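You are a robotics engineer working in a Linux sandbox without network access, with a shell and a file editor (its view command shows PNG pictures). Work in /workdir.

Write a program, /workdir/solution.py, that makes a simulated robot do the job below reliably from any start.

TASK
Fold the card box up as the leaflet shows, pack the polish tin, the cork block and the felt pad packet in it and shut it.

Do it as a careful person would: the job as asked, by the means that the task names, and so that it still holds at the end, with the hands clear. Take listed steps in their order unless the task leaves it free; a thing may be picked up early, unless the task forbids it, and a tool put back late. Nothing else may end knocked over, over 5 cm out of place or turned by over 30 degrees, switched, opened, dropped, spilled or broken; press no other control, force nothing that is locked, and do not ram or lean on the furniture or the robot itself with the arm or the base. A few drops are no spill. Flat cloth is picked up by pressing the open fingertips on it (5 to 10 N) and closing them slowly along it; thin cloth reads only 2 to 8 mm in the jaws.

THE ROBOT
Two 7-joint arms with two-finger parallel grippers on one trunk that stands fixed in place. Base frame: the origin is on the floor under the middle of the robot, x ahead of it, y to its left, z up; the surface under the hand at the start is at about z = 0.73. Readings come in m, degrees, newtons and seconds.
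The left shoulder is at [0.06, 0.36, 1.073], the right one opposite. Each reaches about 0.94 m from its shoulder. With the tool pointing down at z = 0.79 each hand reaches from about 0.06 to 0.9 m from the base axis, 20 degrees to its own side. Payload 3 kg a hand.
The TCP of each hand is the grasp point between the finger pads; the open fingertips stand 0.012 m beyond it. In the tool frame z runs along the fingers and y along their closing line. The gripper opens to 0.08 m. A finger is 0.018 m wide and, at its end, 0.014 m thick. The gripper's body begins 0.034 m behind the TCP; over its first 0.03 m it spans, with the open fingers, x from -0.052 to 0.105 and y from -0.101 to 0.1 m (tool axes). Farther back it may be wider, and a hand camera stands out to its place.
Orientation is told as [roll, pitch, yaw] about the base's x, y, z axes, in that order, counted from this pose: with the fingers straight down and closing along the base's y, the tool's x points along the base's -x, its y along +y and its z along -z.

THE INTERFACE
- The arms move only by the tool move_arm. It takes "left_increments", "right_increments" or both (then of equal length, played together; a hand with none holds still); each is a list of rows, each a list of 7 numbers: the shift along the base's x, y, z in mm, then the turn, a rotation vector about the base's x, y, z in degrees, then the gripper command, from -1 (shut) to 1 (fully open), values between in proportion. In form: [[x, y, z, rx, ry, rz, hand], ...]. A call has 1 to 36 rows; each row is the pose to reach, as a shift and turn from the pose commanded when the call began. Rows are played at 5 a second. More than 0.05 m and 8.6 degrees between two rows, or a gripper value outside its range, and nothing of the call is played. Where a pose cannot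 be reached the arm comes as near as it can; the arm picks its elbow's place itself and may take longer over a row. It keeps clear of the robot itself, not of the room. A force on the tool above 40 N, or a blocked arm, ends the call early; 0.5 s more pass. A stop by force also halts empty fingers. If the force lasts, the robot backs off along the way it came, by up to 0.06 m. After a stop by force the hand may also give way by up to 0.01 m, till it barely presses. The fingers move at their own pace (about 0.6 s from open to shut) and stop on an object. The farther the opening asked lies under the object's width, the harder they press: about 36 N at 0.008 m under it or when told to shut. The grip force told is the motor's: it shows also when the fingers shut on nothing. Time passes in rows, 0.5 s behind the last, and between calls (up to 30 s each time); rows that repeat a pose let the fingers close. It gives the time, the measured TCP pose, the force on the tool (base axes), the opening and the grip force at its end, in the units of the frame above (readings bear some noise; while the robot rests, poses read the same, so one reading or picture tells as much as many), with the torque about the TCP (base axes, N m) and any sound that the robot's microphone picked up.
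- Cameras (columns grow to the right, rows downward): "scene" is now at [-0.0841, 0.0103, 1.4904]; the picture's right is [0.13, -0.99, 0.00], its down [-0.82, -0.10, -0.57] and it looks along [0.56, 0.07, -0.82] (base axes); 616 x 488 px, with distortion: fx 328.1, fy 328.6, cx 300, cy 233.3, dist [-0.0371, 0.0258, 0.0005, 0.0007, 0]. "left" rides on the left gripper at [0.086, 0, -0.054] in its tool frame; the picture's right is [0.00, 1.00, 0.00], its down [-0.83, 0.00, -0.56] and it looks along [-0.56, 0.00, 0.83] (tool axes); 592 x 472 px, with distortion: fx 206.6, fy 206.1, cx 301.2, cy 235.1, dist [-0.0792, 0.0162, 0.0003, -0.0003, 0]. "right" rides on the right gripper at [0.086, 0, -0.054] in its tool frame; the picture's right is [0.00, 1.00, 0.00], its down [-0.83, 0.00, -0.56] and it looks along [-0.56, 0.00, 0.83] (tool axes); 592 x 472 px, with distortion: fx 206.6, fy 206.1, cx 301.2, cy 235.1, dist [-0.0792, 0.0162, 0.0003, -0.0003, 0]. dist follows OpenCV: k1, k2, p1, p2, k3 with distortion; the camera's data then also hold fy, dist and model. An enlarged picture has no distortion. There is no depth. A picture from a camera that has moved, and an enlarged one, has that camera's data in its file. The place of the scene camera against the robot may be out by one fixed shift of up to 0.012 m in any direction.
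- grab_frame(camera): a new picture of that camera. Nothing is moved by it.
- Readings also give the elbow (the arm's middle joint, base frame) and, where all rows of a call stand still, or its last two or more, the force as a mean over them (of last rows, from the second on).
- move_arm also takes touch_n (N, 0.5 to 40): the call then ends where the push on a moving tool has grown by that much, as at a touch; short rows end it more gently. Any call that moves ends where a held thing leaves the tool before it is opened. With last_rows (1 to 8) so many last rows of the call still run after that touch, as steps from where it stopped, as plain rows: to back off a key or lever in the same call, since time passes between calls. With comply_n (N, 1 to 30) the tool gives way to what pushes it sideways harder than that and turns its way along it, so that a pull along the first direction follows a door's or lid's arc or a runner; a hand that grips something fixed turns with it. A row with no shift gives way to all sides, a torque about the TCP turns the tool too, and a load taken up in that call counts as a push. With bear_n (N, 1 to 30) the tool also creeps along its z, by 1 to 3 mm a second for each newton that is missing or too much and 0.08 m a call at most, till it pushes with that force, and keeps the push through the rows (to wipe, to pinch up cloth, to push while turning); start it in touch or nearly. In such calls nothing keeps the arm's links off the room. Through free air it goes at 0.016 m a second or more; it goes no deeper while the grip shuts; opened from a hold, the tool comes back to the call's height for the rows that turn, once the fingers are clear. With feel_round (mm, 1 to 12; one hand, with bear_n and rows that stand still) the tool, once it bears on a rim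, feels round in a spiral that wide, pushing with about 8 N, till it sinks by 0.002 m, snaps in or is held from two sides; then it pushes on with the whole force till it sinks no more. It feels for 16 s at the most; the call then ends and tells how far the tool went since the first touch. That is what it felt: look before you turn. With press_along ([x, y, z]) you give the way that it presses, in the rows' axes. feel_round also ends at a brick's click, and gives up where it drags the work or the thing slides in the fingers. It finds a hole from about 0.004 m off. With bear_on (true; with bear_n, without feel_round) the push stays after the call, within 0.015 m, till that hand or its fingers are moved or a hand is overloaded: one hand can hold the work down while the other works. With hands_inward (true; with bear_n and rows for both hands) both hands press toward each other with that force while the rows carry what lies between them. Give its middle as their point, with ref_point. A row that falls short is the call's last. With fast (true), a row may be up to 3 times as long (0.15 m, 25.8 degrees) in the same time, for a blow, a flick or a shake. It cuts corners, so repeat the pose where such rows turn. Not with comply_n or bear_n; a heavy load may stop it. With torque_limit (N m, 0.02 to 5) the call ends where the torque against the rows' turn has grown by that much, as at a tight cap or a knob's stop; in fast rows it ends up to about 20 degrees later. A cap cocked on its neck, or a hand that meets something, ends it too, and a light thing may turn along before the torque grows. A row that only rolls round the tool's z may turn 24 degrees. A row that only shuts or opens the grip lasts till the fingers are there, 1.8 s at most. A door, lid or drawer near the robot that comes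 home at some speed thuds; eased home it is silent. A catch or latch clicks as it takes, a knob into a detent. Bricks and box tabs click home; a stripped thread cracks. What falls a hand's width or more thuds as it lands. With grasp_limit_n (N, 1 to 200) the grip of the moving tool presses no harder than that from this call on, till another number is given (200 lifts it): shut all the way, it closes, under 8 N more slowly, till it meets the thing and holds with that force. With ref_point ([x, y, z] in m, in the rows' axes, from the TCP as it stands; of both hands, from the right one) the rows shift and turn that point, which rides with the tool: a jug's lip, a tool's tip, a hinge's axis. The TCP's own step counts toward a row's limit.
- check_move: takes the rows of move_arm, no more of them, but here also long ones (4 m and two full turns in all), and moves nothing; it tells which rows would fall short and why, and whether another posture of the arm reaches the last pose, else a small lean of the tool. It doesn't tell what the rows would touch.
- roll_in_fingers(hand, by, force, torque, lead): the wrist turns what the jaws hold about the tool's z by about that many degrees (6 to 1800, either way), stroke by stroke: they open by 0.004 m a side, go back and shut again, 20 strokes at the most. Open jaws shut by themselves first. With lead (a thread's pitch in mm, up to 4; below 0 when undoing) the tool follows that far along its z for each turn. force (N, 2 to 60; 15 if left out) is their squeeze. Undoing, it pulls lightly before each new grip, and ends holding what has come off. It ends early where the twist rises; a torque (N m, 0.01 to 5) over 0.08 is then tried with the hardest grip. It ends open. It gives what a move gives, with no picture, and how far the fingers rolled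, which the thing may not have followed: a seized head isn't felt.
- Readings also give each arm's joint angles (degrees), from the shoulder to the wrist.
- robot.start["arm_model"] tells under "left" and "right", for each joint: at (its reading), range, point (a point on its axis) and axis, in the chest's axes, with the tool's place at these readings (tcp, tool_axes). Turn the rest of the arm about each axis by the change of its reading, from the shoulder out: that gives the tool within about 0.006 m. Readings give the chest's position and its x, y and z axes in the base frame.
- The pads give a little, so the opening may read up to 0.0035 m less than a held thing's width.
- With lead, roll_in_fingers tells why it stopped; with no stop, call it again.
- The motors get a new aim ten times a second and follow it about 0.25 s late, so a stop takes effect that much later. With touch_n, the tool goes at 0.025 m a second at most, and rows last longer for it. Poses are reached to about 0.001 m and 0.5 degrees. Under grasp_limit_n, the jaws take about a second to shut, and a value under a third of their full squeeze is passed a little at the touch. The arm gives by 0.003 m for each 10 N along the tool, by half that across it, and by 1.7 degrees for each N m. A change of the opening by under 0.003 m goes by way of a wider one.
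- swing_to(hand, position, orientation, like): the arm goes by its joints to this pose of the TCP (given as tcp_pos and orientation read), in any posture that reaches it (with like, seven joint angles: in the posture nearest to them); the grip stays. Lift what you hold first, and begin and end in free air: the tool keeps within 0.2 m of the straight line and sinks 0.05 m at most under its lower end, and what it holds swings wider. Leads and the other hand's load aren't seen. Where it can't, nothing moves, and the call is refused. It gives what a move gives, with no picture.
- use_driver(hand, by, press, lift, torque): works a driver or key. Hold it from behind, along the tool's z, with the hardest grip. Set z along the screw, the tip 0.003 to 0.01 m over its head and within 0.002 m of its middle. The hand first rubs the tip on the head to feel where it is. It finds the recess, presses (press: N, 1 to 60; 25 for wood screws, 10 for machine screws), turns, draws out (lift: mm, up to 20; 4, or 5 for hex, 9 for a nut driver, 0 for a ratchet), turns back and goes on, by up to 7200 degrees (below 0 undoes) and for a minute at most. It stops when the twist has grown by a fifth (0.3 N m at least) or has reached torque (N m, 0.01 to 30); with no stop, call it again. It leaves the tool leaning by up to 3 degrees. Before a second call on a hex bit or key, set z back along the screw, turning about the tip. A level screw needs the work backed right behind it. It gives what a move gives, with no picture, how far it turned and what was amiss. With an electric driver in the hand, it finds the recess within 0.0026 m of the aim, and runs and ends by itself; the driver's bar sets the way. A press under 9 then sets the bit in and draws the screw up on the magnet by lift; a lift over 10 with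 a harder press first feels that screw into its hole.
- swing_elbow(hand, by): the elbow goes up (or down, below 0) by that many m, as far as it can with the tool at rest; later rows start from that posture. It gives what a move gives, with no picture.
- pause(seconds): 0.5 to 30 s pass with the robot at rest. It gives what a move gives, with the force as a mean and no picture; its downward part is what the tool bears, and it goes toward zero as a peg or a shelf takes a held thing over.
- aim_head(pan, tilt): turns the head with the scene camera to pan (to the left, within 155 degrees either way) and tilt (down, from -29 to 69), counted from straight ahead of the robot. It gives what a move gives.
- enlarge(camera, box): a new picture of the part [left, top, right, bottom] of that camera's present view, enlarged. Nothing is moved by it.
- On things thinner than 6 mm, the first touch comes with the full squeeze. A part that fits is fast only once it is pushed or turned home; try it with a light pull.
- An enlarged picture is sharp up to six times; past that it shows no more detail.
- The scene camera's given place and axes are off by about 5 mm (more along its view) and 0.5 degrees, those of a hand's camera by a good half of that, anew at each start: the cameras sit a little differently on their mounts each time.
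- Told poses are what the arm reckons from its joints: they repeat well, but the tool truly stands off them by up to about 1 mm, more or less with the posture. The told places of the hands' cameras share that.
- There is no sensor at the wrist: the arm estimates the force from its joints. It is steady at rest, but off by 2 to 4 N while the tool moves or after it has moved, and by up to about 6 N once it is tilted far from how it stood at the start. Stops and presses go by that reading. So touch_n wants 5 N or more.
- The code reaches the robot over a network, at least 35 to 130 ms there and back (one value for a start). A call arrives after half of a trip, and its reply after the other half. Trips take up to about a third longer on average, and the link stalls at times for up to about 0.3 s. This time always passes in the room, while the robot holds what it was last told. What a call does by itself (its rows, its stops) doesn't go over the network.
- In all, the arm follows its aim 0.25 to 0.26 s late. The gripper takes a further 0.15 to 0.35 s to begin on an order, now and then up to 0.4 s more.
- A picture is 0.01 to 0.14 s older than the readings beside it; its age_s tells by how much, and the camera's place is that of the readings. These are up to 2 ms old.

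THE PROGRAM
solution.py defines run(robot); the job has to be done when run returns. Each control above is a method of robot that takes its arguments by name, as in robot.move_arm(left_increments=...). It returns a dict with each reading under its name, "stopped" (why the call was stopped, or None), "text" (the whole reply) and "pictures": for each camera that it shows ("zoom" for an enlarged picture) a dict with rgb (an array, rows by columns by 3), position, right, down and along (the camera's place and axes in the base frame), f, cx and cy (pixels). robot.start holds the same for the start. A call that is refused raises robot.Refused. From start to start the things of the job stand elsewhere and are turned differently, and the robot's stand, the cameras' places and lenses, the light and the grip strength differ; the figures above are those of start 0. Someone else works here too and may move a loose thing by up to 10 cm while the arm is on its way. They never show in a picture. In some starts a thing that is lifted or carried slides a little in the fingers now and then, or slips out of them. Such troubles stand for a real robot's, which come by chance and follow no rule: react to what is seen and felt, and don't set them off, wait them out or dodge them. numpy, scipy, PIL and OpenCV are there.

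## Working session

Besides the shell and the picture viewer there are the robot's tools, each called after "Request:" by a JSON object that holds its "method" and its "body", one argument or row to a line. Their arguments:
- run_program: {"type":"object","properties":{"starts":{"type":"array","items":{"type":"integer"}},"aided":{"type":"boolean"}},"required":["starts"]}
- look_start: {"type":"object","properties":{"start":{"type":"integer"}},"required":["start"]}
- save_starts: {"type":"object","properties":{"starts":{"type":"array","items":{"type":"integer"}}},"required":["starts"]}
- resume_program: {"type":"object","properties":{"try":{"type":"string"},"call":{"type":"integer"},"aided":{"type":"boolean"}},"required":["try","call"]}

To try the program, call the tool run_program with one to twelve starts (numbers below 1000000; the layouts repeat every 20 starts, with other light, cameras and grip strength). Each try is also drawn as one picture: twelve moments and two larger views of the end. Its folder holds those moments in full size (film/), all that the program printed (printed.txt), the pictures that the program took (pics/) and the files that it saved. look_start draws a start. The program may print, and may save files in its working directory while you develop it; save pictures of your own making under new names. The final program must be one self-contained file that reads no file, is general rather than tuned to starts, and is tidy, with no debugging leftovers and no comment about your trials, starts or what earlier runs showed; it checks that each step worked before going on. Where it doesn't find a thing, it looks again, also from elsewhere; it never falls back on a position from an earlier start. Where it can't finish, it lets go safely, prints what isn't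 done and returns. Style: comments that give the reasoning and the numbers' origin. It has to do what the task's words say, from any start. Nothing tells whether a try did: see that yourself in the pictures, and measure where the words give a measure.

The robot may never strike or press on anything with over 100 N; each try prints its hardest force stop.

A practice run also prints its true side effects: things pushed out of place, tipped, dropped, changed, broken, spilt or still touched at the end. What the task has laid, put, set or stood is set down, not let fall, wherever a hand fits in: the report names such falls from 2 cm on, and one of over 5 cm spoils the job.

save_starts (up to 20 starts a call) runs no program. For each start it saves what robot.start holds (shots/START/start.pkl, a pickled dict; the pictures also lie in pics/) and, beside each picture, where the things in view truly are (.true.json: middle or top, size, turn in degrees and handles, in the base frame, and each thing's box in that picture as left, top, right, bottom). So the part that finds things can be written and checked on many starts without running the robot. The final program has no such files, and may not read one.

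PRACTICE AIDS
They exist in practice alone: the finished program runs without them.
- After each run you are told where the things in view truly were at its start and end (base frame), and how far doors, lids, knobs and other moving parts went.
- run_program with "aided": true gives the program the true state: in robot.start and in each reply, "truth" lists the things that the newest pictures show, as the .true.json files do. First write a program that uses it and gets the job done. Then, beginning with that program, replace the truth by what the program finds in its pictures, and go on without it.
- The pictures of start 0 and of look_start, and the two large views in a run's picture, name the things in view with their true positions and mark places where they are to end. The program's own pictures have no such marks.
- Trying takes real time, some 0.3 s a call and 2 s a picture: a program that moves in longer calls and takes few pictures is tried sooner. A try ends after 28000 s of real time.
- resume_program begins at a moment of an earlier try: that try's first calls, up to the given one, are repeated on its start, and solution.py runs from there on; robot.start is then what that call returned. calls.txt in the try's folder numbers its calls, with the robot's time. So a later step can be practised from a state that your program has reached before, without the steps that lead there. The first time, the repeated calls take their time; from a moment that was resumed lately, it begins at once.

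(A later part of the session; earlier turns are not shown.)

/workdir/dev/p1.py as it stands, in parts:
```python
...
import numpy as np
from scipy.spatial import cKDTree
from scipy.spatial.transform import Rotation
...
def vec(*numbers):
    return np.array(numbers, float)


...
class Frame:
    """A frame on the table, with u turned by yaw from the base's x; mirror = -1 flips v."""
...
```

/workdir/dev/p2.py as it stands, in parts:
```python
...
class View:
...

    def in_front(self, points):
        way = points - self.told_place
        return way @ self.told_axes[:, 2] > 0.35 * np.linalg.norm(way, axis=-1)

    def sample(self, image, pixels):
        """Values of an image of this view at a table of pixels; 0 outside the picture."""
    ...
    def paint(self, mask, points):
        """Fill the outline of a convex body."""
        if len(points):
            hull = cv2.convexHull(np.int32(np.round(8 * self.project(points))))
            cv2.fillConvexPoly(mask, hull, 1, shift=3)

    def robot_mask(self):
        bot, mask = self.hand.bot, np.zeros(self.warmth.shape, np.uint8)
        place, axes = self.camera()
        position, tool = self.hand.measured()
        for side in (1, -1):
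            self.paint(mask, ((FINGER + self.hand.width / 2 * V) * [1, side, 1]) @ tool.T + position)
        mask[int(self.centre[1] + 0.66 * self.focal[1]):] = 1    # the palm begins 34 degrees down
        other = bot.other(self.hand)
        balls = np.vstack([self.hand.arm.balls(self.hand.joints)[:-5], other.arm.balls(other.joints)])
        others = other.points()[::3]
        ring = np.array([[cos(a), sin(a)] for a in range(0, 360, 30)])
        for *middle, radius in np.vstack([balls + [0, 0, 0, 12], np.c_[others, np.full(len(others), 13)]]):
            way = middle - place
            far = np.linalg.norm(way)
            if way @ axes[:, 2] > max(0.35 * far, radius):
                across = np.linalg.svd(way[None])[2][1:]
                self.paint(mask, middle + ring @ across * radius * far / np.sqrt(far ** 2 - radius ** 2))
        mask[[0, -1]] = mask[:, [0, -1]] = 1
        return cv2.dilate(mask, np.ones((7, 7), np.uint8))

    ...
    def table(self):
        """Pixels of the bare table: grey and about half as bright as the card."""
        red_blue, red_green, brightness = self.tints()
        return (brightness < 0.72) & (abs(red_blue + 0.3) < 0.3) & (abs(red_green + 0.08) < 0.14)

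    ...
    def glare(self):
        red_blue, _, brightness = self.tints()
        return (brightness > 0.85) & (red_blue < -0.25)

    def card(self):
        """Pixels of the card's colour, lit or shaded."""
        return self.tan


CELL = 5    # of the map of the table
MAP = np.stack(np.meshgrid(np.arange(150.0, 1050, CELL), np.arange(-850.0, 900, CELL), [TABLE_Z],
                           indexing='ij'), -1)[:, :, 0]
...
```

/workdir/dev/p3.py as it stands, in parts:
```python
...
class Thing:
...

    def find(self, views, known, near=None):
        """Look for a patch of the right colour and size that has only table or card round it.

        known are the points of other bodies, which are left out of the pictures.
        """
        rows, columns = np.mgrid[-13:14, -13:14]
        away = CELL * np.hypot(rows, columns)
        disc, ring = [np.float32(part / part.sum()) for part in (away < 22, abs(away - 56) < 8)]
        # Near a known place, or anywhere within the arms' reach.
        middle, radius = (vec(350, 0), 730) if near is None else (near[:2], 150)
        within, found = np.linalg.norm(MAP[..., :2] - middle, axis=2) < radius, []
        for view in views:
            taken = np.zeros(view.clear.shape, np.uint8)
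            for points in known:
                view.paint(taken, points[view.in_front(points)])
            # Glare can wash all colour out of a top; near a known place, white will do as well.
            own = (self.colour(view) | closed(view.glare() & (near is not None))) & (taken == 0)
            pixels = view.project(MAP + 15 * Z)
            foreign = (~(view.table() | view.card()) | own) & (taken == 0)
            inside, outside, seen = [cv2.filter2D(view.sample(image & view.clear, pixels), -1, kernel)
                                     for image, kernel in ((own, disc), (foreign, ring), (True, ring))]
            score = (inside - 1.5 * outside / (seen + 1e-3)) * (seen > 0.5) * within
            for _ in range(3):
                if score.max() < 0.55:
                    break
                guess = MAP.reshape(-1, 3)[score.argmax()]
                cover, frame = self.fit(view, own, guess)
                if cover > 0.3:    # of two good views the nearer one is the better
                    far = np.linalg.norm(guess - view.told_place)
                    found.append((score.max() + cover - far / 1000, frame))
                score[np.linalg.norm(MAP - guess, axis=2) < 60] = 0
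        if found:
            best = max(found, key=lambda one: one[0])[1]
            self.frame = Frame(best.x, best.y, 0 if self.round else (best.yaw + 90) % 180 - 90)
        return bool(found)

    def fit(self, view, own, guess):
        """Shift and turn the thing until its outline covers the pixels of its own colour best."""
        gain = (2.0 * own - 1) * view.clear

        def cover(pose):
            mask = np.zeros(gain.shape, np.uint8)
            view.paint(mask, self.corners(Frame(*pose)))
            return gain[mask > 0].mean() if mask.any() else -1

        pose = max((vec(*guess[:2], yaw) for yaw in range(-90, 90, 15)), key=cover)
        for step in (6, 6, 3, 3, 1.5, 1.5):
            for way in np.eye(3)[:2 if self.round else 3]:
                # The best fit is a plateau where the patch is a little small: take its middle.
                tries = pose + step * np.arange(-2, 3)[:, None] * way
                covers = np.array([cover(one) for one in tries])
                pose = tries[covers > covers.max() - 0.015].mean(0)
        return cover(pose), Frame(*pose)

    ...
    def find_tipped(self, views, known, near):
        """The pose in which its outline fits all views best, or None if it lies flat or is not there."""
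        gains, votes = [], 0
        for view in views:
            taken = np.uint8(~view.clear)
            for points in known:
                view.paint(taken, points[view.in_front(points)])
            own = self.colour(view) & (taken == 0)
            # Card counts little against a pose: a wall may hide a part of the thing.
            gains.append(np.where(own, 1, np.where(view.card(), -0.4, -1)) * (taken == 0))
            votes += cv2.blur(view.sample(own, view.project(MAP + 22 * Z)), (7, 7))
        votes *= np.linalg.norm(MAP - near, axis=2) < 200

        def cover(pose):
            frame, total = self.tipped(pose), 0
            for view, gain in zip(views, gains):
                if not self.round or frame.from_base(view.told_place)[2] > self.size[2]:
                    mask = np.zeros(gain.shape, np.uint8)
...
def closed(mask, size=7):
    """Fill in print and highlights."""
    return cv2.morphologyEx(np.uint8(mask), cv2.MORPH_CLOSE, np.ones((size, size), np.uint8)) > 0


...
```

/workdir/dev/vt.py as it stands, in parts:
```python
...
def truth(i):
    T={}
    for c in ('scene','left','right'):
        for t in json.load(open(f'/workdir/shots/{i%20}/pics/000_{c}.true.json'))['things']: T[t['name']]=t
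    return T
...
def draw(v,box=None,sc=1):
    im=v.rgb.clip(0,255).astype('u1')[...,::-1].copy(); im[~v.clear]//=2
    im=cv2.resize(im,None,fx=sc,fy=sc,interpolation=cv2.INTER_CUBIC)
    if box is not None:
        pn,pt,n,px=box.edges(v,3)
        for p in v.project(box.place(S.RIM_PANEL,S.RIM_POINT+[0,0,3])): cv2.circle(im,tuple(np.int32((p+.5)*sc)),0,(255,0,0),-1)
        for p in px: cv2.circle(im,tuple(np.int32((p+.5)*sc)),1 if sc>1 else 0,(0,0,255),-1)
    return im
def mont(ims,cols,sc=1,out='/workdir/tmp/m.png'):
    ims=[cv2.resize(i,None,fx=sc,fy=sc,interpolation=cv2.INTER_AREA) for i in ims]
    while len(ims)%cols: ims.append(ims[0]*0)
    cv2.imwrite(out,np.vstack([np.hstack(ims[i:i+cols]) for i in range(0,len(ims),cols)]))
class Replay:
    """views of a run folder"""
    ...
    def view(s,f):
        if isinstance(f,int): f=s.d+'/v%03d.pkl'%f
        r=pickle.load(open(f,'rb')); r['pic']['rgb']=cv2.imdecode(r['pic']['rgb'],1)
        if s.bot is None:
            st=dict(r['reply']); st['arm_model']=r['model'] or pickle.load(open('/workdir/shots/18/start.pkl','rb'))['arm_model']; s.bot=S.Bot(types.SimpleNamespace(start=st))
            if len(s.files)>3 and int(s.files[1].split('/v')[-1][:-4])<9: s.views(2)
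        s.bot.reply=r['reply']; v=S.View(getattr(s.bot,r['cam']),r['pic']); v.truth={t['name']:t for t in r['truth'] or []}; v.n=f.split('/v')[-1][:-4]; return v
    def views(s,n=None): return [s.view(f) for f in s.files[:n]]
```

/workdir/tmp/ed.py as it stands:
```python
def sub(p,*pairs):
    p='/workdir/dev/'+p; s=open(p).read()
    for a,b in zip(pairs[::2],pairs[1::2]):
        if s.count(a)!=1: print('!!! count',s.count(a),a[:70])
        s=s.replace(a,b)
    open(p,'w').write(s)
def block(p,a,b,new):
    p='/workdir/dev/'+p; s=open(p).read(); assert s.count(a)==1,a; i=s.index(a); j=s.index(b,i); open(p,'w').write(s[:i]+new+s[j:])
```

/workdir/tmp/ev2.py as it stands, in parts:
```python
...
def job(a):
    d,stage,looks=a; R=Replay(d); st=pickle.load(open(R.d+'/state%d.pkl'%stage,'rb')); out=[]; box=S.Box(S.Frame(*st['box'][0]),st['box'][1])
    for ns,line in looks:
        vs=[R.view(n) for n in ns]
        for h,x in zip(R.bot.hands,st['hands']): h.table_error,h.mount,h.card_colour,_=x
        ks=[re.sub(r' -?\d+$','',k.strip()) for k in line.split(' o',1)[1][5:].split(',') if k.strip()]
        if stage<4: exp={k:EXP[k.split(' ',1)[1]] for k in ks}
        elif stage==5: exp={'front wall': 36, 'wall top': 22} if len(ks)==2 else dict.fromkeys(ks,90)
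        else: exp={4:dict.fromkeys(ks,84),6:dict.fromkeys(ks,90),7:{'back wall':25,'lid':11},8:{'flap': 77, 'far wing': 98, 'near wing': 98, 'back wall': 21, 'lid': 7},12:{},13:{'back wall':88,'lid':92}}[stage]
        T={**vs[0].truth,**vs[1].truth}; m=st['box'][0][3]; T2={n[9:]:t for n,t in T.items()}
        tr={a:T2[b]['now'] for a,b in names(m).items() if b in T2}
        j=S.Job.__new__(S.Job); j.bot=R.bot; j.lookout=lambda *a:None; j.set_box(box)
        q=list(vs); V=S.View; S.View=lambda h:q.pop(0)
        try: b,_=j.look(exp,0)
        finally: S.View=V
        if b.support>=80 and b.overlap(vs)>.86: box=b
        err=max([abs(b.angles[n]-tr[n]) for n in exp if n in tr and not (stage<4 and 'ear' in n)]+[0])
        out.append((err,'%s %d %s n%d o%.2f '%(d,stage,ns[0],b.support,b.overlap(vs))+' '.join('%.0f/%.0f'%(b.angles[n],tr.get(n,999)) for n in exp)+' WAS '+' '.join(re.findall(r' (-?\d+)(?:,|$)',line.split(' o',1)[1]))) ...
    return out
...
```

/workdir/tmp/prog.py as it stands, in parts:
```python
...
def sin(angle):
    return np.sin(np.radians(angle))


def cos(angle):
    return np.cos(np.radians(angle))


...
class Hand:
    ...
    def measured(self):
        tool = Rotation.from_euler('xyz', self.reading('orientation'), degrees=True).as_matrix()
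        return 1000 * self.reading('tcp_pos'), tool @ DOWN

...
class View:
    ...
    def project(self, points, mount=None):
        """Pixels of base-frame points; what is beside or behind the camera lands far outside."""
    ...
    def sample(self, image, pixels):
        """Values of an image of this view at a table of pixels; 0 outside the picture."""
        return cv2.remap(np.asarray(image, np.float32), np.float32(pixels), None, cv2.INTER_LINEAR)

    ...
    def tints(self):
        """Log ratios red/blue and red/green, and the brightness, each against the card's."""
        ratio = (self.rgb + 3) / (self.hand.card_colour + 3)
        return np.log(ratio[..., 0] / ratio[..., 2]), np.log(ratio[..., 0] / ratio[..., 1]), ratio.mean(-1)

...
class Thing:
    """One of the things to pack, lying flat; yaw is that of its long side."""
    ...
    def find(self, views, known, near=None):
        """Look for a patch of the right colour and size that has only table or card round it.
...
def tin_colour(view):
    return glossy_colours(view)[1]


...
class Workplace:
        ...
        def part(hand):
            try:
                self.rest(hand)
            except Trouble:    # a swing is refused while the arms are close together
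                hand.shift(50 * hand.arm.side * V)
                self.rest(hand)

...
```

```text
truly, at the end (base frame, m): card box inside top [0.528, -0.102, 0.733], turned 0.0 degrees; card box wall top middle [0.528, -0.192, 0.779], turned to 94.2 degrees (shut 90.0, open 0.0); card box front wall middle [0.528, -0.195, 0.756], turned to 89.4 degrees (shut 90.0, open 0.0); card box lid flap middle [0.528, -0.184, 0.758], turned to 86.5 degrees (shut 90.0, open 0.0); card box inner wall middle [0.528, -0.188, 0.755], turned to 84.9 degrees (shut 90.0, open 0.0); card box lid middle [0.528, -0.096, 0.778], turned to 93.2 degrees (shut 90.0, open 0.0); card box back wall middle [0.529, -0.011, 0.756], turned to 87.4 degrees (shut 90.0, open 0.0); card box left side middle [0.442, -0.103, 0.756], turned to 89.7 degrees (shut 90.0, open 0.0); card box right side middle [0.615, -0.103, 0.756], turned to 89.7 degrees (shut 90.0, open 0.0); leaflet middle [0.908, 0.073, 0.863], turned -84.0 degrees
truly, parts that move: card box inner wall turns from 90 (shut) to 0 (open) degrees: 0 at the start, -1.3 to 105.7 on the way, 84.9 at the end; card box left front ear turns from 90 (shut) to 0 (open) degrees: -0 at the start, -59.8 to 148.4 on the way, 89.6 at the end; card box wall top turns from 90 (shut) to 0 (open) degrees: -0 at the start, -0 to 97.8 on the way, 94.2 at the end; card box front wall turns from 90 (shut) to 0 (open) degrees: -0 at the start, -0 to 90.9 on the way, 89.4 at the end; card box lid turns from 90 (shut) to 0 (open) degrees: 0 at the start, -1.7 to 93.2 on the way, 93.2 at the end; card box lid flap turns from 90 (shut) to 0 (open) degrees: 0 at the start, 0 to 132 on the way, 86.5 at the end; card box left lid wing turns from 90 (shut)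 to 0 (open) degrees: 0 at the start, 0 to 167.5 on the way, 97 at the end; card box right lid wing turns from 90 (shut) to 0 (open) degrees: 0 at the start, 0 to 168.4 on the way, 97.6 at the end
done

start 110: the program ran to its end; ended at 698 s after 390 calls; force stops 0; side effects: none; picture: runs/049_start110/film.png
truly, at the start (base frame, m): card box middle [0.698, -0.103, 0.731], turned 28.0 degrees; polish tin middle [0.643, -0.447, 0.74], turned -117.0 degrees; card box inside top [0.697, -0.101, 0.733], turned 28.0 degrees; cork block middle [0.519, -0.258, 0.739], turned 85.0 degrees; felt pad packet middle [0.642, 0.358, 0.74], turned -94.0 degrees; card box right lid wing middle [0.677, 0.147, 0.731], turned to 0.0 degrees (shut 90.0, open 0.0); card box lid middle [0.59, 0.096, 0.731], turned to 0.0 degrees (shut 90.0, open 0.0); card box lid flap middle [0.54, 0.19, 0.731], turned to 0.0 degrees (shut 90.0, open 0.0); card box right back ear middle [0.74, 0.051, 0.731], turned to 0.0 degrees (shut 90.0, open 0.0); card box back wall middle [0.643, -0.001, 0.731], turned to -0.0 degrees (shut 90.0, open 0.0); card box left lid wing middle [0.5, 0.051, 0.731], turned to 0.0 degrees (shut 90.0, open 0.0); card box left back ear middle [0.546, -0.054, 0.731], turned to 0.0 degrees (shut 90.0, open 0.0); card box right side middle [0.795, -0.05, 0.731], turned to 0.0 degrees (shut 90.0, open 0.0); card box left front ear middle [0.656, -0.259, 0.731], turned to -0.0 degrees (shut 90.0, open 0.0); leaflet middle [0.972, 0.002, 0.863], turned -85.0 degrees; card box left side middle [0.6, -0.155, 0.731], turned to 0.0 degrees (shut 90.0, open 0.0)
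truly, at the end (base frame, m): card box wall top middle [0.526, -0.189, 0.779], turned to 91.3 degrees (shut 90.0, open 0.0); card box front wall middle [0.526, -0.193, 0.756], turned to 89.4 degrees (shut 90.0, open 0.0); card box lid flap middle [0.526, -0.181, 0.759], turned to 86.8 degrees (shut 90.0, open 0.0); card box inner wall middle [0.526, -0.185, 0.756], turned to 87.9 degrees (shut 90.0, open 0.0); card box lid middle [0.525, -0.094, 0.779], turned to 92.9 degrees (shut 90.0, open 0.0); card box back wall middle [0.524, -0.008, 0.756], turned to 87.5 degrees (shut 90.0, open 0.0); card box left lid wing middle [0.446, -0.098, 0.76], turned to 97.9 degrees (shut 90.0, open 0.0); card box left side middle [0.438, -0.102, 0.756], turned to 89.4 degrees (shut 90.0, open 0.0); card box right side middle [0.612, -0.1, 0.756], turned to 89.3 degrees (shut 90.0, open 0.0)
truly, parts that move: card box right lid wing turns from 90 (shut) to 0 (open) degrees: 0 at the start, 0 to 169.1 on the way, 98.2 at the end; card box lid turns from 90 (shut) to 0 (open) degrees: 0 at the start, -1.7 to 92.9 on the way, 92.9 at the end; card box lid flap turns from 90 (shut) to 0 (open) degrees: 0 at the start, 0 to 134.7 on the way, 86.8 at the end; card box right back ear turns from 90 (shut) to 0 (open) degrees: 0 at the start, -54.2 to 157 on the way, 89.8 at the end; card box back wall turns from 90 (shut) to 0 (open) degrees: -0 at the start, -0.4 to 87.5 on the way, 87.5 at the end; card box left lid wing turns from 90 (shut) to 0 (open) degrees: 0 at the start, -1.7 to 168.7 on the way, 97.9 at the end; card box left back ear turns from 90 (shut) to 0 (open) degrees: 0 at the start, -64 to 160.8 on the way, 89.9 at the end; card box right side turns from 90 (shut)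 to 0 (open) degrees: 0 at the start, 0 to 153.7 on the way, 89.3 at the end
done

start 111: the program ran to its end; ended at 720 s after 394 calls; force stops 0; side effects: none; picture: runs/049_start111/film.png
truly, at the start (base frame, m): card box middle [0.567, -0.139, 0.731], turned -10.0 degrees; polish tin middle [0.474, -0.445, 0.74], turned -56.0 degrees; card box inside top [0.568, -0.138, 0.733], turned -10.0 degrees; cork block middle [0.409, -0.342, 0.739], turned 37.0 degrees; felt pad packet middle [0.51, 0.328, 0.74], turned 123.0 degrees; card box inner wall middle [0.538, -0.307, 0.731], turned to 0.0 degrees (shut 90.0, open 0.0); card box wall top middle [0.543, -0.28, 0.731], turned to -0.0 degrees (shut 90.0, open 0.0); card box left front ear middle [0.438, -0.236, 0.731], turned to -0.0 degrees (shut 90.0, open 0.0); card box front wall middle [0.547, -0.253, 0.731], turned to -0.0 degrees (shut 90.0, open 0.0); card box right front ear middle [0.656, -0.274, 0.731], turned to -0.0 degrees (shut 90.0, open 0.0); card box right lid wing middle [0.706, 0.069, 0.731], turned to 0.0 degrees (shut 90.0, open 0.0); card box lid flap middle [0.624, 0.188, 0.731], turned to 0.0 degrees (shut 90.0, open 0.0); card box lid middle [0.606, 0.083, 0.731], turned to 0.0 degrees (shut 90.0, open 0.0); card box left side middle [0.458, -0.12, 0.731], turned to 0.0 degrees (shut 90.0, open 0.0); card box left lid wing middle [0.508, 0.104, 0.731], turned to 0.0 degrees (shut 90.0, open 0.0); card box right back ear middle [0.696, -0.045, 0.731], turned to 0.0 degrees (shut 90.0, open 0.0)
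truly, at the end (base frame, m): card box wall top middle [0.502, -0.229, 0.779], turned to 93.3 degrees (shut 90.0, open 0.0); card box lid flap middle [0.502, -0.221, 0.76], turned to 87.0 degrees (shut 90.0, open 0.0); card box front wall middle [0.502, -0.233, 0.756], turned to 89.4 degrees (shut 90.0, open 0.0); card box lid middle [0.507, -0.134, 0.779], turned to 92.6 degrees (shut 90.0, open 0.0); card box back wall middle [0.513, -0.048, 0.756], turned to 87.4 degrees (shut 90.0, open 0.0); card box left lid wing middle [0.428, -0.132, 0.761], turned to 97.4 degrees (shut 90.0, open 0.0); card box left side middle [0.421, -0.136, 0.756], turned to 89.6 degrees (shut 90.0, open 0.0); card box right side middle [0.594, -0.146, 0.756], turned to 89.6 degrees (shut 90.0, open 0.0); leaflet middle [0.888, -0.104, 0.863], turned -82.0 degrees
truly, parts that move: card box inner wall turns from 90 (shut) to 0 (open) degrees: 0 at the start, -1.3 to 106.6 on the way, 85.8 at the end; card box wall top turns from 90 (shut) to 0 (open) degrees: -0 at the start, -0 to 98.1 on the way, 93.3 at the end; card box left front ear turns from 90 (shut) to 0 (open) degrees: -0 at the start, -63.6 to 150.1 on the way, 89.6 at the end; card box front wall turns from 90 (shut) to 0 (open) degrees: -0 at the start, -0 to 90.6 on the way, 89.4 at the end; card box right front ear turns from 90 (shut) to 0 (open) degrees: -0 at the start, -58.1 to 147.6 on the way, 89.6 at the end; card box right lid wing turns from 90 (shut) to 0 (open) degrees: 0 at the start, 0 to 170 on the way, 98.6 at the end; card box lid flap turns from 90 (shut) to 0 (open) degrees: 0 at the start, 0 to 132.8 on the way, 87 at the end; card box lid turns from 90 (shut) to 0 (open) degrees: 0 at the start,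 -1.5 to 92.6 on the way, 92.6 at the end
Moving the polish tin: stopped in row 11 (right hand): the held thing left the tool; the commanded pose is now the measured one
done
```

```bash
cd /workdir && tail -42 runs/049_start104/log.txt | cut -c1-170 | grep -v swin; cat > tmp/t1.py <<'E'
import sys; sys.path.insert(0,'/workdir/dev')
from vt import *
R=Replay('049_start104'); st=pickle.load(open('/workdir/runs/049_start104/state1.pkl','rb'))
v=R.view(R.files[0])
for h,x,g in zip(R.bot.hands,st['hands'],st['grey']): h.table_error,h.mount,h.card_colour,h.opening=x; h.grey=g
ims=[]
for f in R.files[-12:]:
    v=R.view(f)
    if v.hand.name=='left': continue
    im=draw(v); m=S.tin_colour(v); im2=im.copy(); cs,_=cv2.findContours(np.uint8(m),cv2.RETR_LIST,cv2.CHAIN_APPROX_NONE); cv2.drawContours(im2,cs,-1,(0,0,255),1); ims.append(im2[:380])
mont(ims,3,0.85)
E
python3 tmp/t1.py
```

```text
33  grip/put L(510,380,19.3) F 1,1,-2|-2,0,1  
34  rise/put L(510,380,130.0) F 1,0,0|-2,1,2  
35 grab put/park 
36  rise/rest L(510,380,219.8) F 1,0,0|-1,0,3  
39  take/clear_away R(304,-287,101.1) F 0,-1,0|-3,-2,1  
40 grab take/clear_away 
41  take/clear_away R(306,-285,44.3) F 0,-2,-2|-3,-3,1  
42  take/clear_away R(307,-285,19.2) F 0,-1,0|-3,0,3  
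43  grip/take R(307,-285,19.3) F 0,0,0|-3,0,3  poli=305,-285,740,y46,t0
44  put/park R(380,-521,34.5) F 1,0,-2|-2,-4,4  STOP row 12 (right hand): the held thing left the tool poli=358,-521,740,y54,t0
45  rise/lift R(380,-521,46.5) F 0,-1,0|-1,-3,2  
46  rise/lift R(380,-521,169.9) F 2,-1,-2|-2,-2,2  
47  rise/rest R(379,-521,219.8) F 0,0,-1|0,-2,1  
51 grab overviews/<genexpr> 
52 grab overviews/<genexpr> 
55 grab overviews/<genexpr> 
56 grab overviews/<genexpr> 
59 grab overviews/<genexpr> 
60 grab overviews/<genexpr> 
63 grab overviews/<genexpr> 
64 grab overviews/<genexpr> 
67 grab overviews/<genexpr> 
68 grab overviews/<genexpr> 
71 grab overviews/<genexpr> 
72 grab overviews/<genexpr> 
```

View /workdir/tmp/m.png

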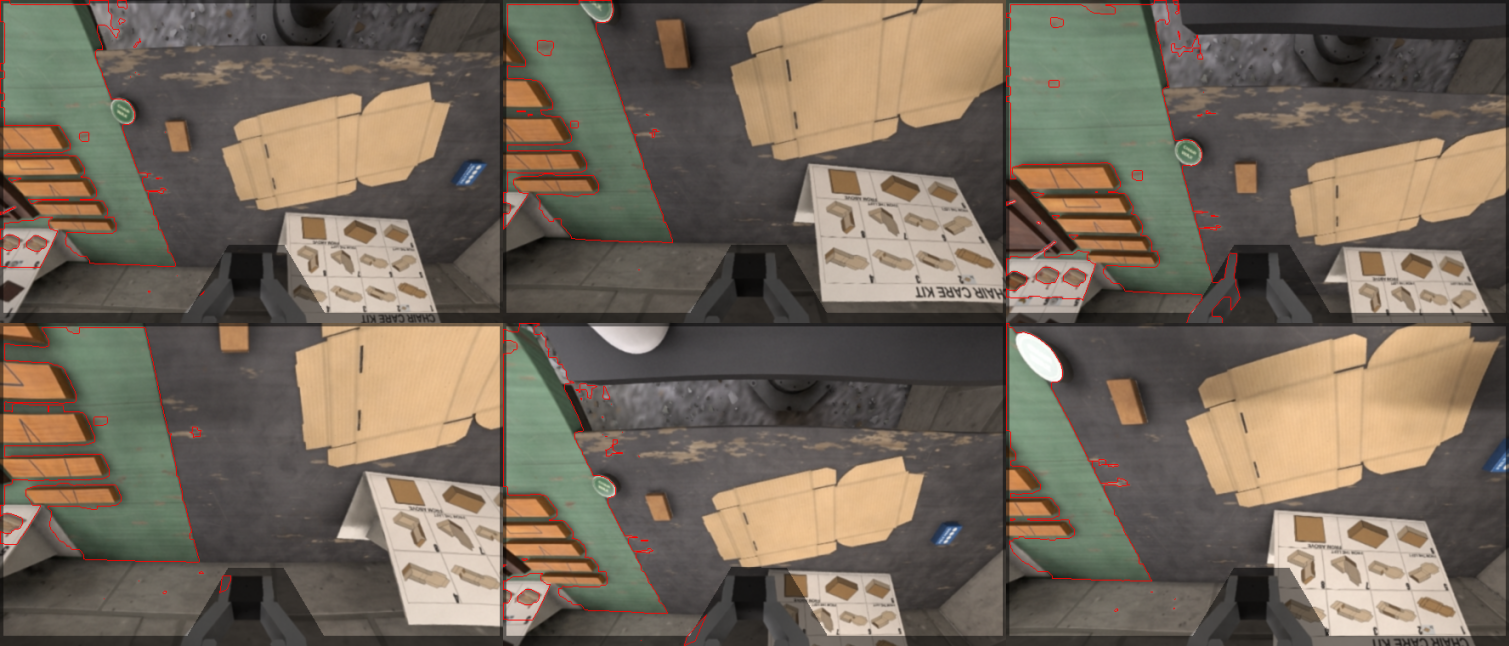

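```bash
cd /workdir && cat tmp/ev3.py | head -30; cat > tmp/rd.py <<'E'
import sys; sys.path.insert(0,'/workdir/dev')
from vt import *
from multiprocessing import Pool
cv2.setNumThreads(1)
FINE=np.stack(np.meshgrid(np.arange(150.0,1050,2.5),np.arange(-850.0,900,2.5),[730.],indexing='ij'),-1)[:,:,0]
def roundness(view,eps=0.01,R=26,W=2.5,sig=0.8):
    px=view.project(FINE+21*S.Z)
    im=view.sample(np.log(view.rgb+10),px)
    gx,gy=np.gradient(im,axis=(0,1))
    g=cv2.GaussianBlur(np.stack([(gx*gx-gy*gy).sum(2),2*(gx*gy).sum(2),(gx*gx+gy*gy).sum(2)],-1),(0,0),sig)
    clear=view.sample(view.clear,px)>0.99
    r,c=2.5*np.mgrid[-14:15,-14:15]; ring=np.exp(-((np.hypot(r,c)-R)/W)**2); ring/=ring.sum(); a=2*np.arctan2(c,r)
    n=clear/(g[...,2]+eps)
    return cv2.filter2D(g[...,0]*n,-1,ring*np.cos(a))+cv2.filter2D(g[...,1]*n,-1,ring*np.sin(a)),px
def one(d):
    R=Replay(d); out=[]
    try: st=pickle.load(open(d+'/state1.pkl','rb'))
    except: st=pickle.load(open('/workdir/runs/044_start27/state9.pkl','rb'))
    R.view(R.files[0])
    for h,x in zip(R.bot.hands,st['hands']): h.card_colour=x[2]
    log={l.split()[0]:l.split()[2] for l in open(d+'/log.txt') if ' grab ' in l}
    for f in R.files:
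        who=log.get(str(int(f.split('/v')[-1][:-4])),'')
        if not any(k in who for k in('overv','take','put','recover')): continue
        v=R.view(f); t=v.truth.get('polish tin')
        inside=None
        row=[]
        for kw in KW:
            s,px=roundness(v,**kw)
            if inside is None:
                own=v.sample(S.tin_colour(v)&v.clear,px); inside=cv2.blur(own,(13,13))
            if t:
                c=np.array(t['centre'])*1000; dist=np.linalg.norm(FINE[...,:2]-c[:2],axis=2); m=dist<14; i=(s*m).argmax()
                far=np.linalg.norm(c-v.told_place); vis=v.sample(v.clear,v.project(c+np.array([[[0,0,10],[25,0,10],[-25,0,10],[0,25,10],[0,-25,10]]]))).mean()
                tr=(s.flat[i],inside.flat[i],dist.flat[i],far,vis,t['tilt'])
            else: dist=np.full(s.shape,999); tr=(np.nan,)*6
            o=dist>30; j=(s*o).argmax(); k=(s*o*(inside>0.6)).argmax()
            row.append((*tr,s.flat[j],s.flat[k]*(inside.flat[k]>0.6)))
        out.append((d.split('/')[-1]+' '+v.n+' '+who,np.array(row)))
    return out
KW=[dict(),dict(eps=0.003),dict(eps=0.001),dict(eps=0.003,R=27),dict(eps=0.003,R=25),dict(eps=0.003,W=1.8),dict(eps=0.003,sig=0.4)]
if __name__=='__main__':
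    ds=sorted(glob.glob('/workdir/runs/049*')+glob.glob('/workdir/runs/044*')+glob.glob('/workdir/runs/048*'))
    res=sum(Pool(4).map(one,ds),[]); pickle.dump(res,open('/workdir/tmp/rd.pkl','wb'))
    A=np.array([r for _,r in res]); np.set_printoptions(precision=2)
    for k,kw in enumerate(KW):
        a=A[:,k]; ok=(a[:,4]>0.99)&(a[:,3]<650)&(a[:,5]<10)
        print(kw,ok.sum(),'true',np.percentile(a[ok,0],[0,2,10,50]),'err',np.percentile(a[ok,2],[50,95,100]),'false',np.percentile(a[:,6],[50,90,99,100]),'green false',np.percentile(a[:,7],[90,99,100]))
E
nproc; OMP_NUM_THREADS=1 timeout 570 python3 tmp/rd.py
```

```text
# survey accuracy on all runs
import sys; sys.path.insert(0,'/workdir/dev')
from vt import *
import os
from multiprocessing import Pool
cv2.setNumThreads(1)
def f(d):
    R=Replay(d); vs=R.views(4); T={}
    for v in vs: T|=v.truth
    b=S.find_box(vs); 
    if b is None: return d[14:]+' NO BOX'
    if 'card box' not in T: return ''
    c=T['card box']; e=np.array([b.frame.x-1000*c['centre'][0],b.frame.y-1000*c['centre'][1],(b.frame.yaw-c['yaw']+90)%180-90])
    card,seen=S.table_map(vs,S.View.card); P=b.frame.from_base(S.MAP); ins=(abs(P[...,0])<75)&(P[...,1]>-70)&(P[...,1]<300); out=(S.cKDTree(b.points()[:,:2]).query(S.MAP[...,:2],distance_upper_bound=99)[0]); out=(out>15)&(out<60)
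    S.learn_colours(vs,b); lf=S.find_leaflet(vs); j=S.Job.__new__(S.Job); th=[S.Thing('cork block',(70,44,19),S.cork_colour,(0,0)),S.Thing('felt pad packet',(66,46,20),S.packet_colour,(0,0)),S.Thing('polish tin',(54,54,20),S.tin_colour,(0,0))]
    te=[np.hypot(t.frame.x-1000*T[t.name]['centre'][0],t.frame.y-1000*T[t.name]['centre'][1]) if t.find(vs,[lf]) and t.name in T else 99 for t in th]
    s='%s %s n%d in %.2f out %.2f things %s grey %s'%(d[14:],e,b.support,card[ins].mean(),card[out].mean(),np.round(te),[np.round(100*h.grey[::2]) for h in R.bot.hands])
    return s if abs(e[:2]).max()>6 or abs(e[2])>1 or card[ins].mean()<.98 or card[out].mean()>.08 or max(te)>12 or int(d.split('start')[1]) in(30,38,42) else ''
seen={}
for d in sorted(glob.glob('/workdir/runs/0[34]*')):
    if os.path.exists(d+'/v008.pkl'): seen[int(d.split('start')[1])]=d
with Pool(4) as p: print(len(seen),'\n'.join(x for x in p.map(f,seen.values()) if x))
2
{} 213 true [0.05 0.12 0.66 0.81] err [ 3.04 11.08 13.79] false [0.43 0.49 0.53 0.55] green false [0.27 0.36 0.43]
{'eps': 0.003} 213 true [0.09 0.13 0.72 0.85] err [ 3.   11.84 13.79] false [0.48 0.55 0.6  0.65] green false [0.31 0.4  0.44]
{'eps': 0.001} 213 true [0.1  0.16 0.75 0.88] err [ 3.   11.84 13.93] false [0.52 0.6  0.65 0.69] green false [0.35 0.42 0.45]
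{'eps': 0.003, 'R': 27} 213 true [0.09 0.13 0.72 0.85] err [ 3.04 11.08 13.79] false [0.47 0.54 0.61 0.65] green false [0.31 0.4  0.45]
{'eps': 0.003, 'R': 25} 213 true [0.08 0.13 0.7  0.85] err [ 3.16 11.84 13.79] false [0.48 0.56 0.6  0.63] green false [0.32 0.4  0.44]
{'eps': 0.003, 'W': 1.8} 213 true [0.09 0.13 0.73 0.86] err [ 3.04 11.84 13.79] false [0.48 0.56 0.61 0.66] green false [0.33 0.4  0.46]
{'eps': 0.003, 'sig': 0.4} 213 true [0.08 0.13 0.69 0.82] err [ 3.   11.74 13.93] false [0.48 0.54 0.6  0.64] green false [0.29 0.39 0.44]
```

```bash
cd /workdir && python3 - <<'E'
import pickle,numpy as np
np.set_printoptions(precision=2,suppress=True,linewidth=200)
res=pickle.load(open('tmp/rd.pkl','rb'))
print('score inside err far vis tilt | false greenfalse')
k=0
for n,r in res:
    a=r[0]
    if (a[4]>0.99 and a[3]<650 and a[5]<10 and a[0]<0.62) : print('LOW',n,a[:6])
for n,r in res:
    a=r[0]
    if a[5]>170 and a[4]>0.9 and k<16: print('UP',n,a[:7]); k+=1
for n,r in res:
    a=r[0]
    if 'start104' in n and int(n.split()[1])>44 and a[4]>0.5: print(n,a)
A=np.array([r[0] for n,r in res if 'take' in n.split()[2][:4] and r[0][4]>0.99 and r[0][3]<260 and r[0][5]<10]); print(len(A),np.percentile(A[:,:3],[0,10,50,90,100],axis=0))
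E
```

```text
score inside err far vis tilt | false greenfalse
LOW 044_start43 004 overviews/survey [  0.55   1.     4.12 629.43   1.     0.  ]
LOW 044_start43 317 put/deliver [  0.13   0.     5.32 626.77   1.     0.  ]
LOW 044_start43 331 put/deliver [  0.12   0.47   9.19 576.85   1.     0.  ]
LOW 048_start27 675 overviews/<genexpr> [  0.05   0.    13.66 586.81   1.     0.  ]
LOW 048_start27 683 overviews/<genexpr> [  0.05   0.    13.29 579.15   1.     0.  ]
LOW 048_start27 704 overviews/<genexpr> [  0.05   0.    12.85 586.39   1.     0.  ]
LOW 048_start27 712 overviews/<genexpr> [  0.06   0.    13.79 578.78   1.     0.  ]
LOW 048_start27 728 take/HOOK [  0.57   1.     5.5  327.37   1.     0.  ]
LOW 049_start100 306 take/pack [  0.6    1.     2.06 168.11   1.     0.  ]
LOW 049_start101 307 put/deliver [  0.36   0.89   3.5  493.06   1.     0.  ]
LOW 049_start103 004 overviews/survey [  0.44   1.     1.8  628.83   1.     0.  ]
LOW 049_start103 326 put/deliver [  0.25   0.56   6.18 581.44   1.     0.  ]
LOW 049_start107 320 put/deliver [  0.58   1.    12.5  462.11   1.     0.  ]
LOW 049_start111 336 recover/pack [  0.15   0.    11.85 516.04   1.     0.  ]
UP 048_start27 801 recover/HOOK [  0.7    0.     8.86 389.42   1.   180.     0.48]
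UP 048_start27 803 recover/HOOK [  0.69   0.     2.92 276.65   1.   180.     0.39]
UP 048_start27 805 recover/HOOK [  0.55   0.     4.   302.84   1.   180.     0.37]
UP 048_start27 807 recover/HOOK [  0.83   0.     5.1  277.24   1.   180.     0.46]
UP 048_start27 812 overviews/<genexpr> [  0.69   0.     4.3  560.96   1.   180.     0.4 ]
UP 048_start27 813 overviews/<genexpr> [  0.81   0.     2.92 485.35   1.   180.     0.44]
UP 048_start27 816 overviews/<genexpr> [  0.72   0.     6.5  529.37   1.   180.     0.39]
UP 048_start27 817 overviews/<genexpr> [  0.68   0.     2.92 437.37   1.   180.     0.43]
UP 048_start27 820 overviews/<genexpr> [  0.71   0.     7.81 634.01   1.   180.     0.49]
UP 048_start27 821 overviews/<genexpr> [  0.37   0.     2.92 523.43   1.   180.     0.51]
UP 048_start27 825 overviews/<genexpr> [  0.56   0.     2.92 474.42   1.   180.     0.43]
UP 048_start27 833 overviews/<genexpr> [  0.7    0.     4.3  560.44   1.   180.     0.39]
UP 048_start27 834 overviews/<genexpr> [  0.77   0.     2.92 486.07   1.   180.     0.45]
UP 048_start27 837 overviews/<genexpr> [  0.72   0.     6.5  529.19   1.   180.     0.38]
UP 048_start27 838 overviews/<genexpr> [  0.68   0.     2.92 437.11   1.   180.     0.44]
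UP 048_start27 841 overviews/<genexpr> [  0.7    0.     9.86 634.27   1.   180.     0.48]
049_start104 052 overviews/<genexpr> [  0.86   1.     1.58 515.56   1.     0.     0.47   0.24]
049_start104 060 overviews/<genexpr> [  0.88   1.     4.03 388.5    1.     0.     0.48   0.19]
049_start104 068 overviews/<genexpr> [  0.79   1.     1.58 532.62   1.     0.     0.47   0.34]
049_start104 072 overviews/<genexpr> [  0.91   1.     4.03 518.82   1.     0.     0.48   0.27]
49 [[ 0.6   0.98  0.  ]
 [ 0.65  1.    1.04]
 [ 0.79  1.    3.61]
 [ 0.83  1.    7.15]
 [ 0.88  1.   11.67]]
```

```bash
cd /workdir && cat > tmp/rd2.py <<'E'
import sys; sys.path.insert(0,'/workdir/tmp')
from rd import *
import os
def one(d):
    R=Replay(d); out=[]
    if not os.path.exists(d+'/state2.pkl') or not os.path.exists(d+'/v004.pkl'): return []
    st=pickle.load(open(d+'/state2.pkl','rb')); R.view(R.files[0])
    for h,x in zip(R.bot.hands,st['hands']): h.card_colour=x[2]; h.mount=x[1]
    log={l.split()[0]:l.split()[2] for l in open(d+'/log.txt') if ' grab ' in l}
    for f in R.files:
        who=log.get(str(int(f.split('/v')[-1][:-4])),'')
        if who[:3] not in('tak','put'): continue
        v=R.view(f); t=v.truth.get('polish tin')
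        if not t: continue
        c=np.array(t['centre'])*1000
        if np.linalg.norm(v.hand.measured()[0][:2]-c[:2])>45 or t['tilt']>10: continue
        th=S.Thing('polish tin',(54,54,20),S.tin_colour,(0,0)); ok=th.find([v],[],np.r_[c[:2],730])
        row=[np.hypot(th.frame.x-c[0],th.frame.y-c[1]) if ok else 99]
        for kw in KW:
            s,px=roundness(v,**kw); own=cv2.blur(v.sample(S.tin_colour(v)&v.clear,px),(15,15)); s=s+0.2*own
            dist=np.linalg.norm(FINE[...,:2]-c[:2],axis=2); i=(s*(dist<150)).argmax(); row+=[s.flat[i],dist.flat[i]]
        out.append((d.split('/')[-1]+' '+v.n+' '+who,np.array(row)))
    return out
KW=[dict(),dict(R=24),dict(R=23,W=2),dict(eps=0.03,R=25)]
if __name__=='__main__':
    ds=sorted(sum([glob.glob('/workdir/runs/%s*'%k) for k in('049','044','041','040')],[]))
    res=sum(Pool(2).map(one,ds),[]); np.set_printoptions(precision=2)
    for key in('take','put/park','put/deli'):
        A=np.array([r for n,r in res if n.split()[2].startswith(key)]); print(key,len(A)); print(np.percentile(A,[0,10,50,90,100],axis=0))
E
OMP_NUM_THREADS=1 timeout 570 python3 tmp/rd2.py
```

```text
take 58
[[0.   0.81 0.   0.78 0.71 0.76 2.92 0.73 0.71]
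 [0.74 0.85 0.71 0.83 2.39 0.83 3.19 0.77 1.12]
 [1.68 0.95 2.   0.92 4.29 0.91 4.3  0.87 2.92]
 [2.57 1.03 3.17 1.   5.59 0.99 5.59 0.95 4.72]
 [3.48 1.07 5.59 1.05 6.73 1.03 7.11 0.99 6.02]]
put/park 17
[[0.35 0.95 0.   0.91 0.5  0.9  1.   0.86 0.  ]
 [0.44 0.96 0.5  0.93 1.6  0.91 2.53 0.88 0.8 ]
 [1.5  1.02 1.5  0.98 3.2  0.97 3.54 0.93 2.  ]
 [2.05 1.07 2.5  1.03 3.68 1.02 5.3  0.99 3.51]
 [2.75 1.09 2.5  1.06 4.03 1.05 5.59 1.01 3.54]]
put/deli 32
[[1.   0.81 0.   0.77 0.   0.72 0.   0.73 0.  ]
 [2.24 0.91 0.71 0.88 0.71 0.87 1.15 0.83 0.71]
 [2.69 0.96 1.46 0.94 1.9  0.91 2.37 0.88 1.9 ]
 [3.58 1.01 2.24 0.98 3.54 0.95 3.64 0.92 2.91]
 [4.26 1.03 3.54 1.01 4.03 1.   4.03 0.93 3.54]]
```

```bash
cd /workdir && cp -r dev tmp/dev_bak_2335 && python3 - <<'E'
import sys; sys.path.insert(0,'tmp')
from ed import *
block('p3.py',"    def find(self, views, known, near=None):","    def fit(self, view, own, guess):",'''    def find(self, views, known, near=None):
        """Look for it near a known place, or anywhere within the arms' reach.

        known are the points of other bodies, which are left out of the pictures.
        """
        middle, radius = (vec(350, 0), 730) if near is None else (near[:2], 150)
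        within, found = np.linalg.norm(MAP[..., :2] - middle, axis=2) < radius, []
        for view in views:
            free = view.without(known)
            # Glare can wash all colour out of a top; near a known place, white will do as well.
            own = (self.colour(view) | closed(view.glare() & (near is not None))) & free
            for merit, frame in (self.discs if self.round else self.patches)(view, own, free, within):
                # Of two good views the nearer one is the better.
                found.append((merit - np.linalg.norm(frame.origin - view.told_place) / 1000, frame))
        if found:
            best = max(found, key=lambda one: one[0])[1]
            self.frame = Frame(best.x, best.y, (best.yaw + 90) % 180 - 90)
        return bool(found)

    def discs(self, view, own, free, within):
        """The place round which edges run in a circle of its size, as a merit and a frame.

        The circle counts more than the colour: the next table is green too, and the bottom is bare.
        """
        places = cv2.resize(MAP, None, fx=2, fy=2)
        pixels = view.project(places + self.size[2] * Z)
        down, across = np.gradient(view.sample(np.log(view.rgb + 10), pixels), axis=(0, 1))
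        slope = down + 1j * across
        # Squared, a slope points the same way whichever side of the edge is the brighter.
        way, strength = [gaussian_filter(part.sum(2), 0.8) for part in (slope ** 2, abs(slope) ** 2)]
        way *= (view.sample(view.clear, pixels) > 0.99) / (strength + 0.01)
        rows, columns = CELL / 2 * np.mgrid[-14:15, -14:15]
        ring = np.exp(-((np.hypot(rows, columns) - self.radius + 0.5) / 2.5) ** 2)
        score = fftconvolve(way, ring / ring.sum() * np.exp(-2j * np.arctan2(columns, rows)), 'same').real
        score += 0.2 * cv2.blur(view.sample(own, pixels), (15, 15))
        score *= view.sample(free, pixels) * np.kron(within, np.ones((2, 2)))
        if score.max() > 0.68:    # the tin gives 0.8 or more, all else under 0.65
            yield score.max(), Frame(*places.reshape(-1, 3)[score.argmax(), :2])

    def patches(self, view, own, free, within):
        """Patches of its colour and size that have only table or card round them."""
        away = CELL * np.hypot(*np.mgrid[-13:14, -13:14])
        disc, ring = [np.float32(part / part.sum()) for part in (away < 22, abs(away - 56) < 8)]
        pixels = view.project(MAP + 15 * Z)
        foreign = (~(view.table() | view.card()) | own) & free
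        inside, outside, seen = [cv2.filter2D(view.sample(image & view.clear, pixels), -1, kernel)
                                 for image, kernel in ((own, disc), (foreign, ring), (True, ring))]
        score = (inside - 1.5 * outside / (seen + 1e-3)) * (seen > 0.5) * within
        for _ in range(3):
            if score.max() < 0.55:
                break
            guess = MAP.reshape(-1, 3)[score.argmax()]
            cover, frame = self.fit(view, own, guess)
            if cover > 0.3:
                yield score.max() + cover, frame
            score[np.linalg.norm(MAP - guess, axis=2) < 60] = 0

''')
sub('p3.py',"            for way in np.eye(3)[:2 if self.round else 3]:","            for way in np.eye(3):",
"""            taken = np.uint8(~view.clear)
            for points in known:
                view.paint(taken, points[view.in_front(points)])
            own = self.colour(view) & (taken == 0)
""","""            free = view.without(known) & view.clear
            own = self.colour(view) & free
""","* (taken == 0))","* free)")
sub('p2.py',"""    def in_front(self, points):
        way = points - self.told_place
        return way @ self.told_axes[:, 2] > 0.35 * np.linalg.norm(way, axis=-1)

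""","","""    def robot_mask(self):""",'''    def without(self, bodies):
        """The pixels that show none of these bodies, each given by its points."""
        mask = np.zeros(self.clear.shape, np.uint8)
        for points in bodies:
            way = points - self.told_place
            self.paint(mask, points[way @ self.told_axes[:, 2] > 0.35 * np.linalg.norm(way, axis=1)])
        return mask == 0

    def robot_mask(self):''')
sub('p1.py',"from scipy.spatial import cKDTree","from scipy.ndimage import gaussian_filter\nfrom scipy.signal import fftconvolve\nfrom scipy.spatial import cKDTree")
E
grep -n in_front dev/*.py; sed -i 's/Pool(4)/Pool(2)/' tmp/ev3.py
cat > tmp/rd3.py <<'E'
import sys; sys.path.insert(0,'/workdir/dev')
from vt import *
import os,time
from multiprocessing import Pool
cv2.setNumThreads(1)
def one(d):
    R=Replay(d); out=[]
    if not os.path.exists(d+'/state1.pkl') or not os.path.exists(d+'/v004.pkl'): return []
    st=pickle.load(open(d+'/state%d.pkl'%(2 if os.path.exists(d+'/state2.pkl') else 1),'rb')); R.view(R.files[0])
    for h,x in zip(R.bot.hands,st['hands']): h.card_colour=x[2]
    th=S.Thing('polish tin',(54,54,20),S.tin_colour,(0,0)); lf=[np.float64(st['leaflet'])]
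    vs=R.views(4); T={}
    for v in vs: T|=v.truth
    t0=time.time(); ok=th.find(vs,lf); t0=time.time()-t0
    if 'polish tin' in T: c=np.array(T['polish tin']['centre'])*1000; out.append(('survey',d[14:],np.hypot(th.frame.x-c[0],th.frame.y-c[1]) if ok else 99,t0))
    for h,x in zip(R.bot.hands,st['hands']): h.mount=x[1]
    log={l.split()[0]:l.split()[2] for l in open(d+'/log.txt') if ' grab ' in l}
    for f in R.files:
        who=log.get(str(int(f.split('/v')[-1][:-4])),'')
        if who[:3] not in('tak','put'): continue
        v=R.view(f); t=v.truth.get('polish tin')
        if not t: continue
        c=np.array(t['centre'])*1000
        if np.linalg.norm(v.hand.measured()[0][:2]-c[:2])>45 or t['tilt']>10: continue
        ok=th.find([v],lf,np.r_[c[:2],730]); out.append((who[:3],d[14:]+' '+v.n,np.hypot(th.frame.x-c[0],th.frame.y-c[1]) if ok else 99,0))
    return out
ds=sorted(sum([glob.glob('/workdir/runs/%s*'%k) for k in('049','044','041','040','03')],[]))
res=sum(Pool(2).map(one,ds),[])
for key in('survey','tak','put'):
    A=np.array([r[2:] for r in res if r[0]==key]); print(key,len(A),np.percentile(A[:,0],[50,90,100]),A[:,1].max(),[(r[1],round(r[2])) for r in res if r[0]==key and r[2]>9])
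E
OMP_NUM_THREADS=1 timeout 570 python3 tmp/rd3.py
```

```text
survey 64 [ 4.3  6.8 12.7] 0.3206300735473633 [('044_start42', 13)]
tak 78 [1.5 2.6 4.3] 0.0 []
put 66 [1.6 2.4 3.5] 0.0 []
```

```bash
cd /workdir && python3 - <<'E'
import sys; sys.path.insert(0,'tmp')
from ed import *
sub('p3.py',"""        foreign = (~(view.table() | view.card()) | own) & free
        inside, outside, seen = [cv2.filter2D(view.sample(image & view.clear, pixels), -1, kernel)
""","""        # The green table counts half: a thing may lie beside it, but the slats on it are not ours.
        foreign = ((~(view.table() | view.card()) | own) & free) * (1 - 0.5 * tin_colour(view))
        inside, outside, seen = [cv2.filter2D(view.sample(image * view.clear, pixels), -1, kernel)
""")
E
sed -i "s/runs\/0\[34\]\*/runs\/04*/; s/ or int(d.split('start')\[1\]) in(30,38,42)//" tmp/ev3.py; OMP_NUM_THREADS=1 timeout 400 python3 tmp/ev3.py
cat > tmp/t3.py <<'E'
import sys; sys.path.insert(0,'/workdir/dev')
from vt import *
R=Replay('048_start27'); st=pickle.load(open('/workdir/runs/044_start27/state9.pkl','rb'))
v=R.view(329)
for h,x in zip(R.bot.hands,st['hands']): h.table_error,h.mount,h.card_colour,h.opening=x; h.grey=None
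ims=[]
for k in range(2):
  for n in (331,333,335,803):
    v=R.view(n); rb,rg,b=v.tints()
    f=[rg,rg-0.3*rb][k]
    ims.append(cv2.applyColorMap(np.uint8(np.clip(f*[700,1000][k]+40,0,255)),cv2.COLORMAP_JET)[140:360,180:440])
mont(ims,4,1.4)
E
python3 tmp/t3.py
```

```text
36 040_start5 [-5.  -6.9  0.4] n540 in 1.00 out 0.00 things [5. 5. 5.] grey [array([109.,  92.], dtype=float32), array([109.,  93.], dtype=float32)]
044_start42 [-4.4 -7.3 -1. ] n477 in 1.00 out 0.02 things [ 6.  8. 13.] grey [array([113.,  93.], dtype=float32), array([115.,  91.], dtype=float32)]
049_start109 [-1.   3.3  1.1] n474 in 1.00 out 0.01 things [8. 6. 6.] grey [array([107.,  96.], dtype=float32), array([ 99., 100.], dtype=float32)]
```

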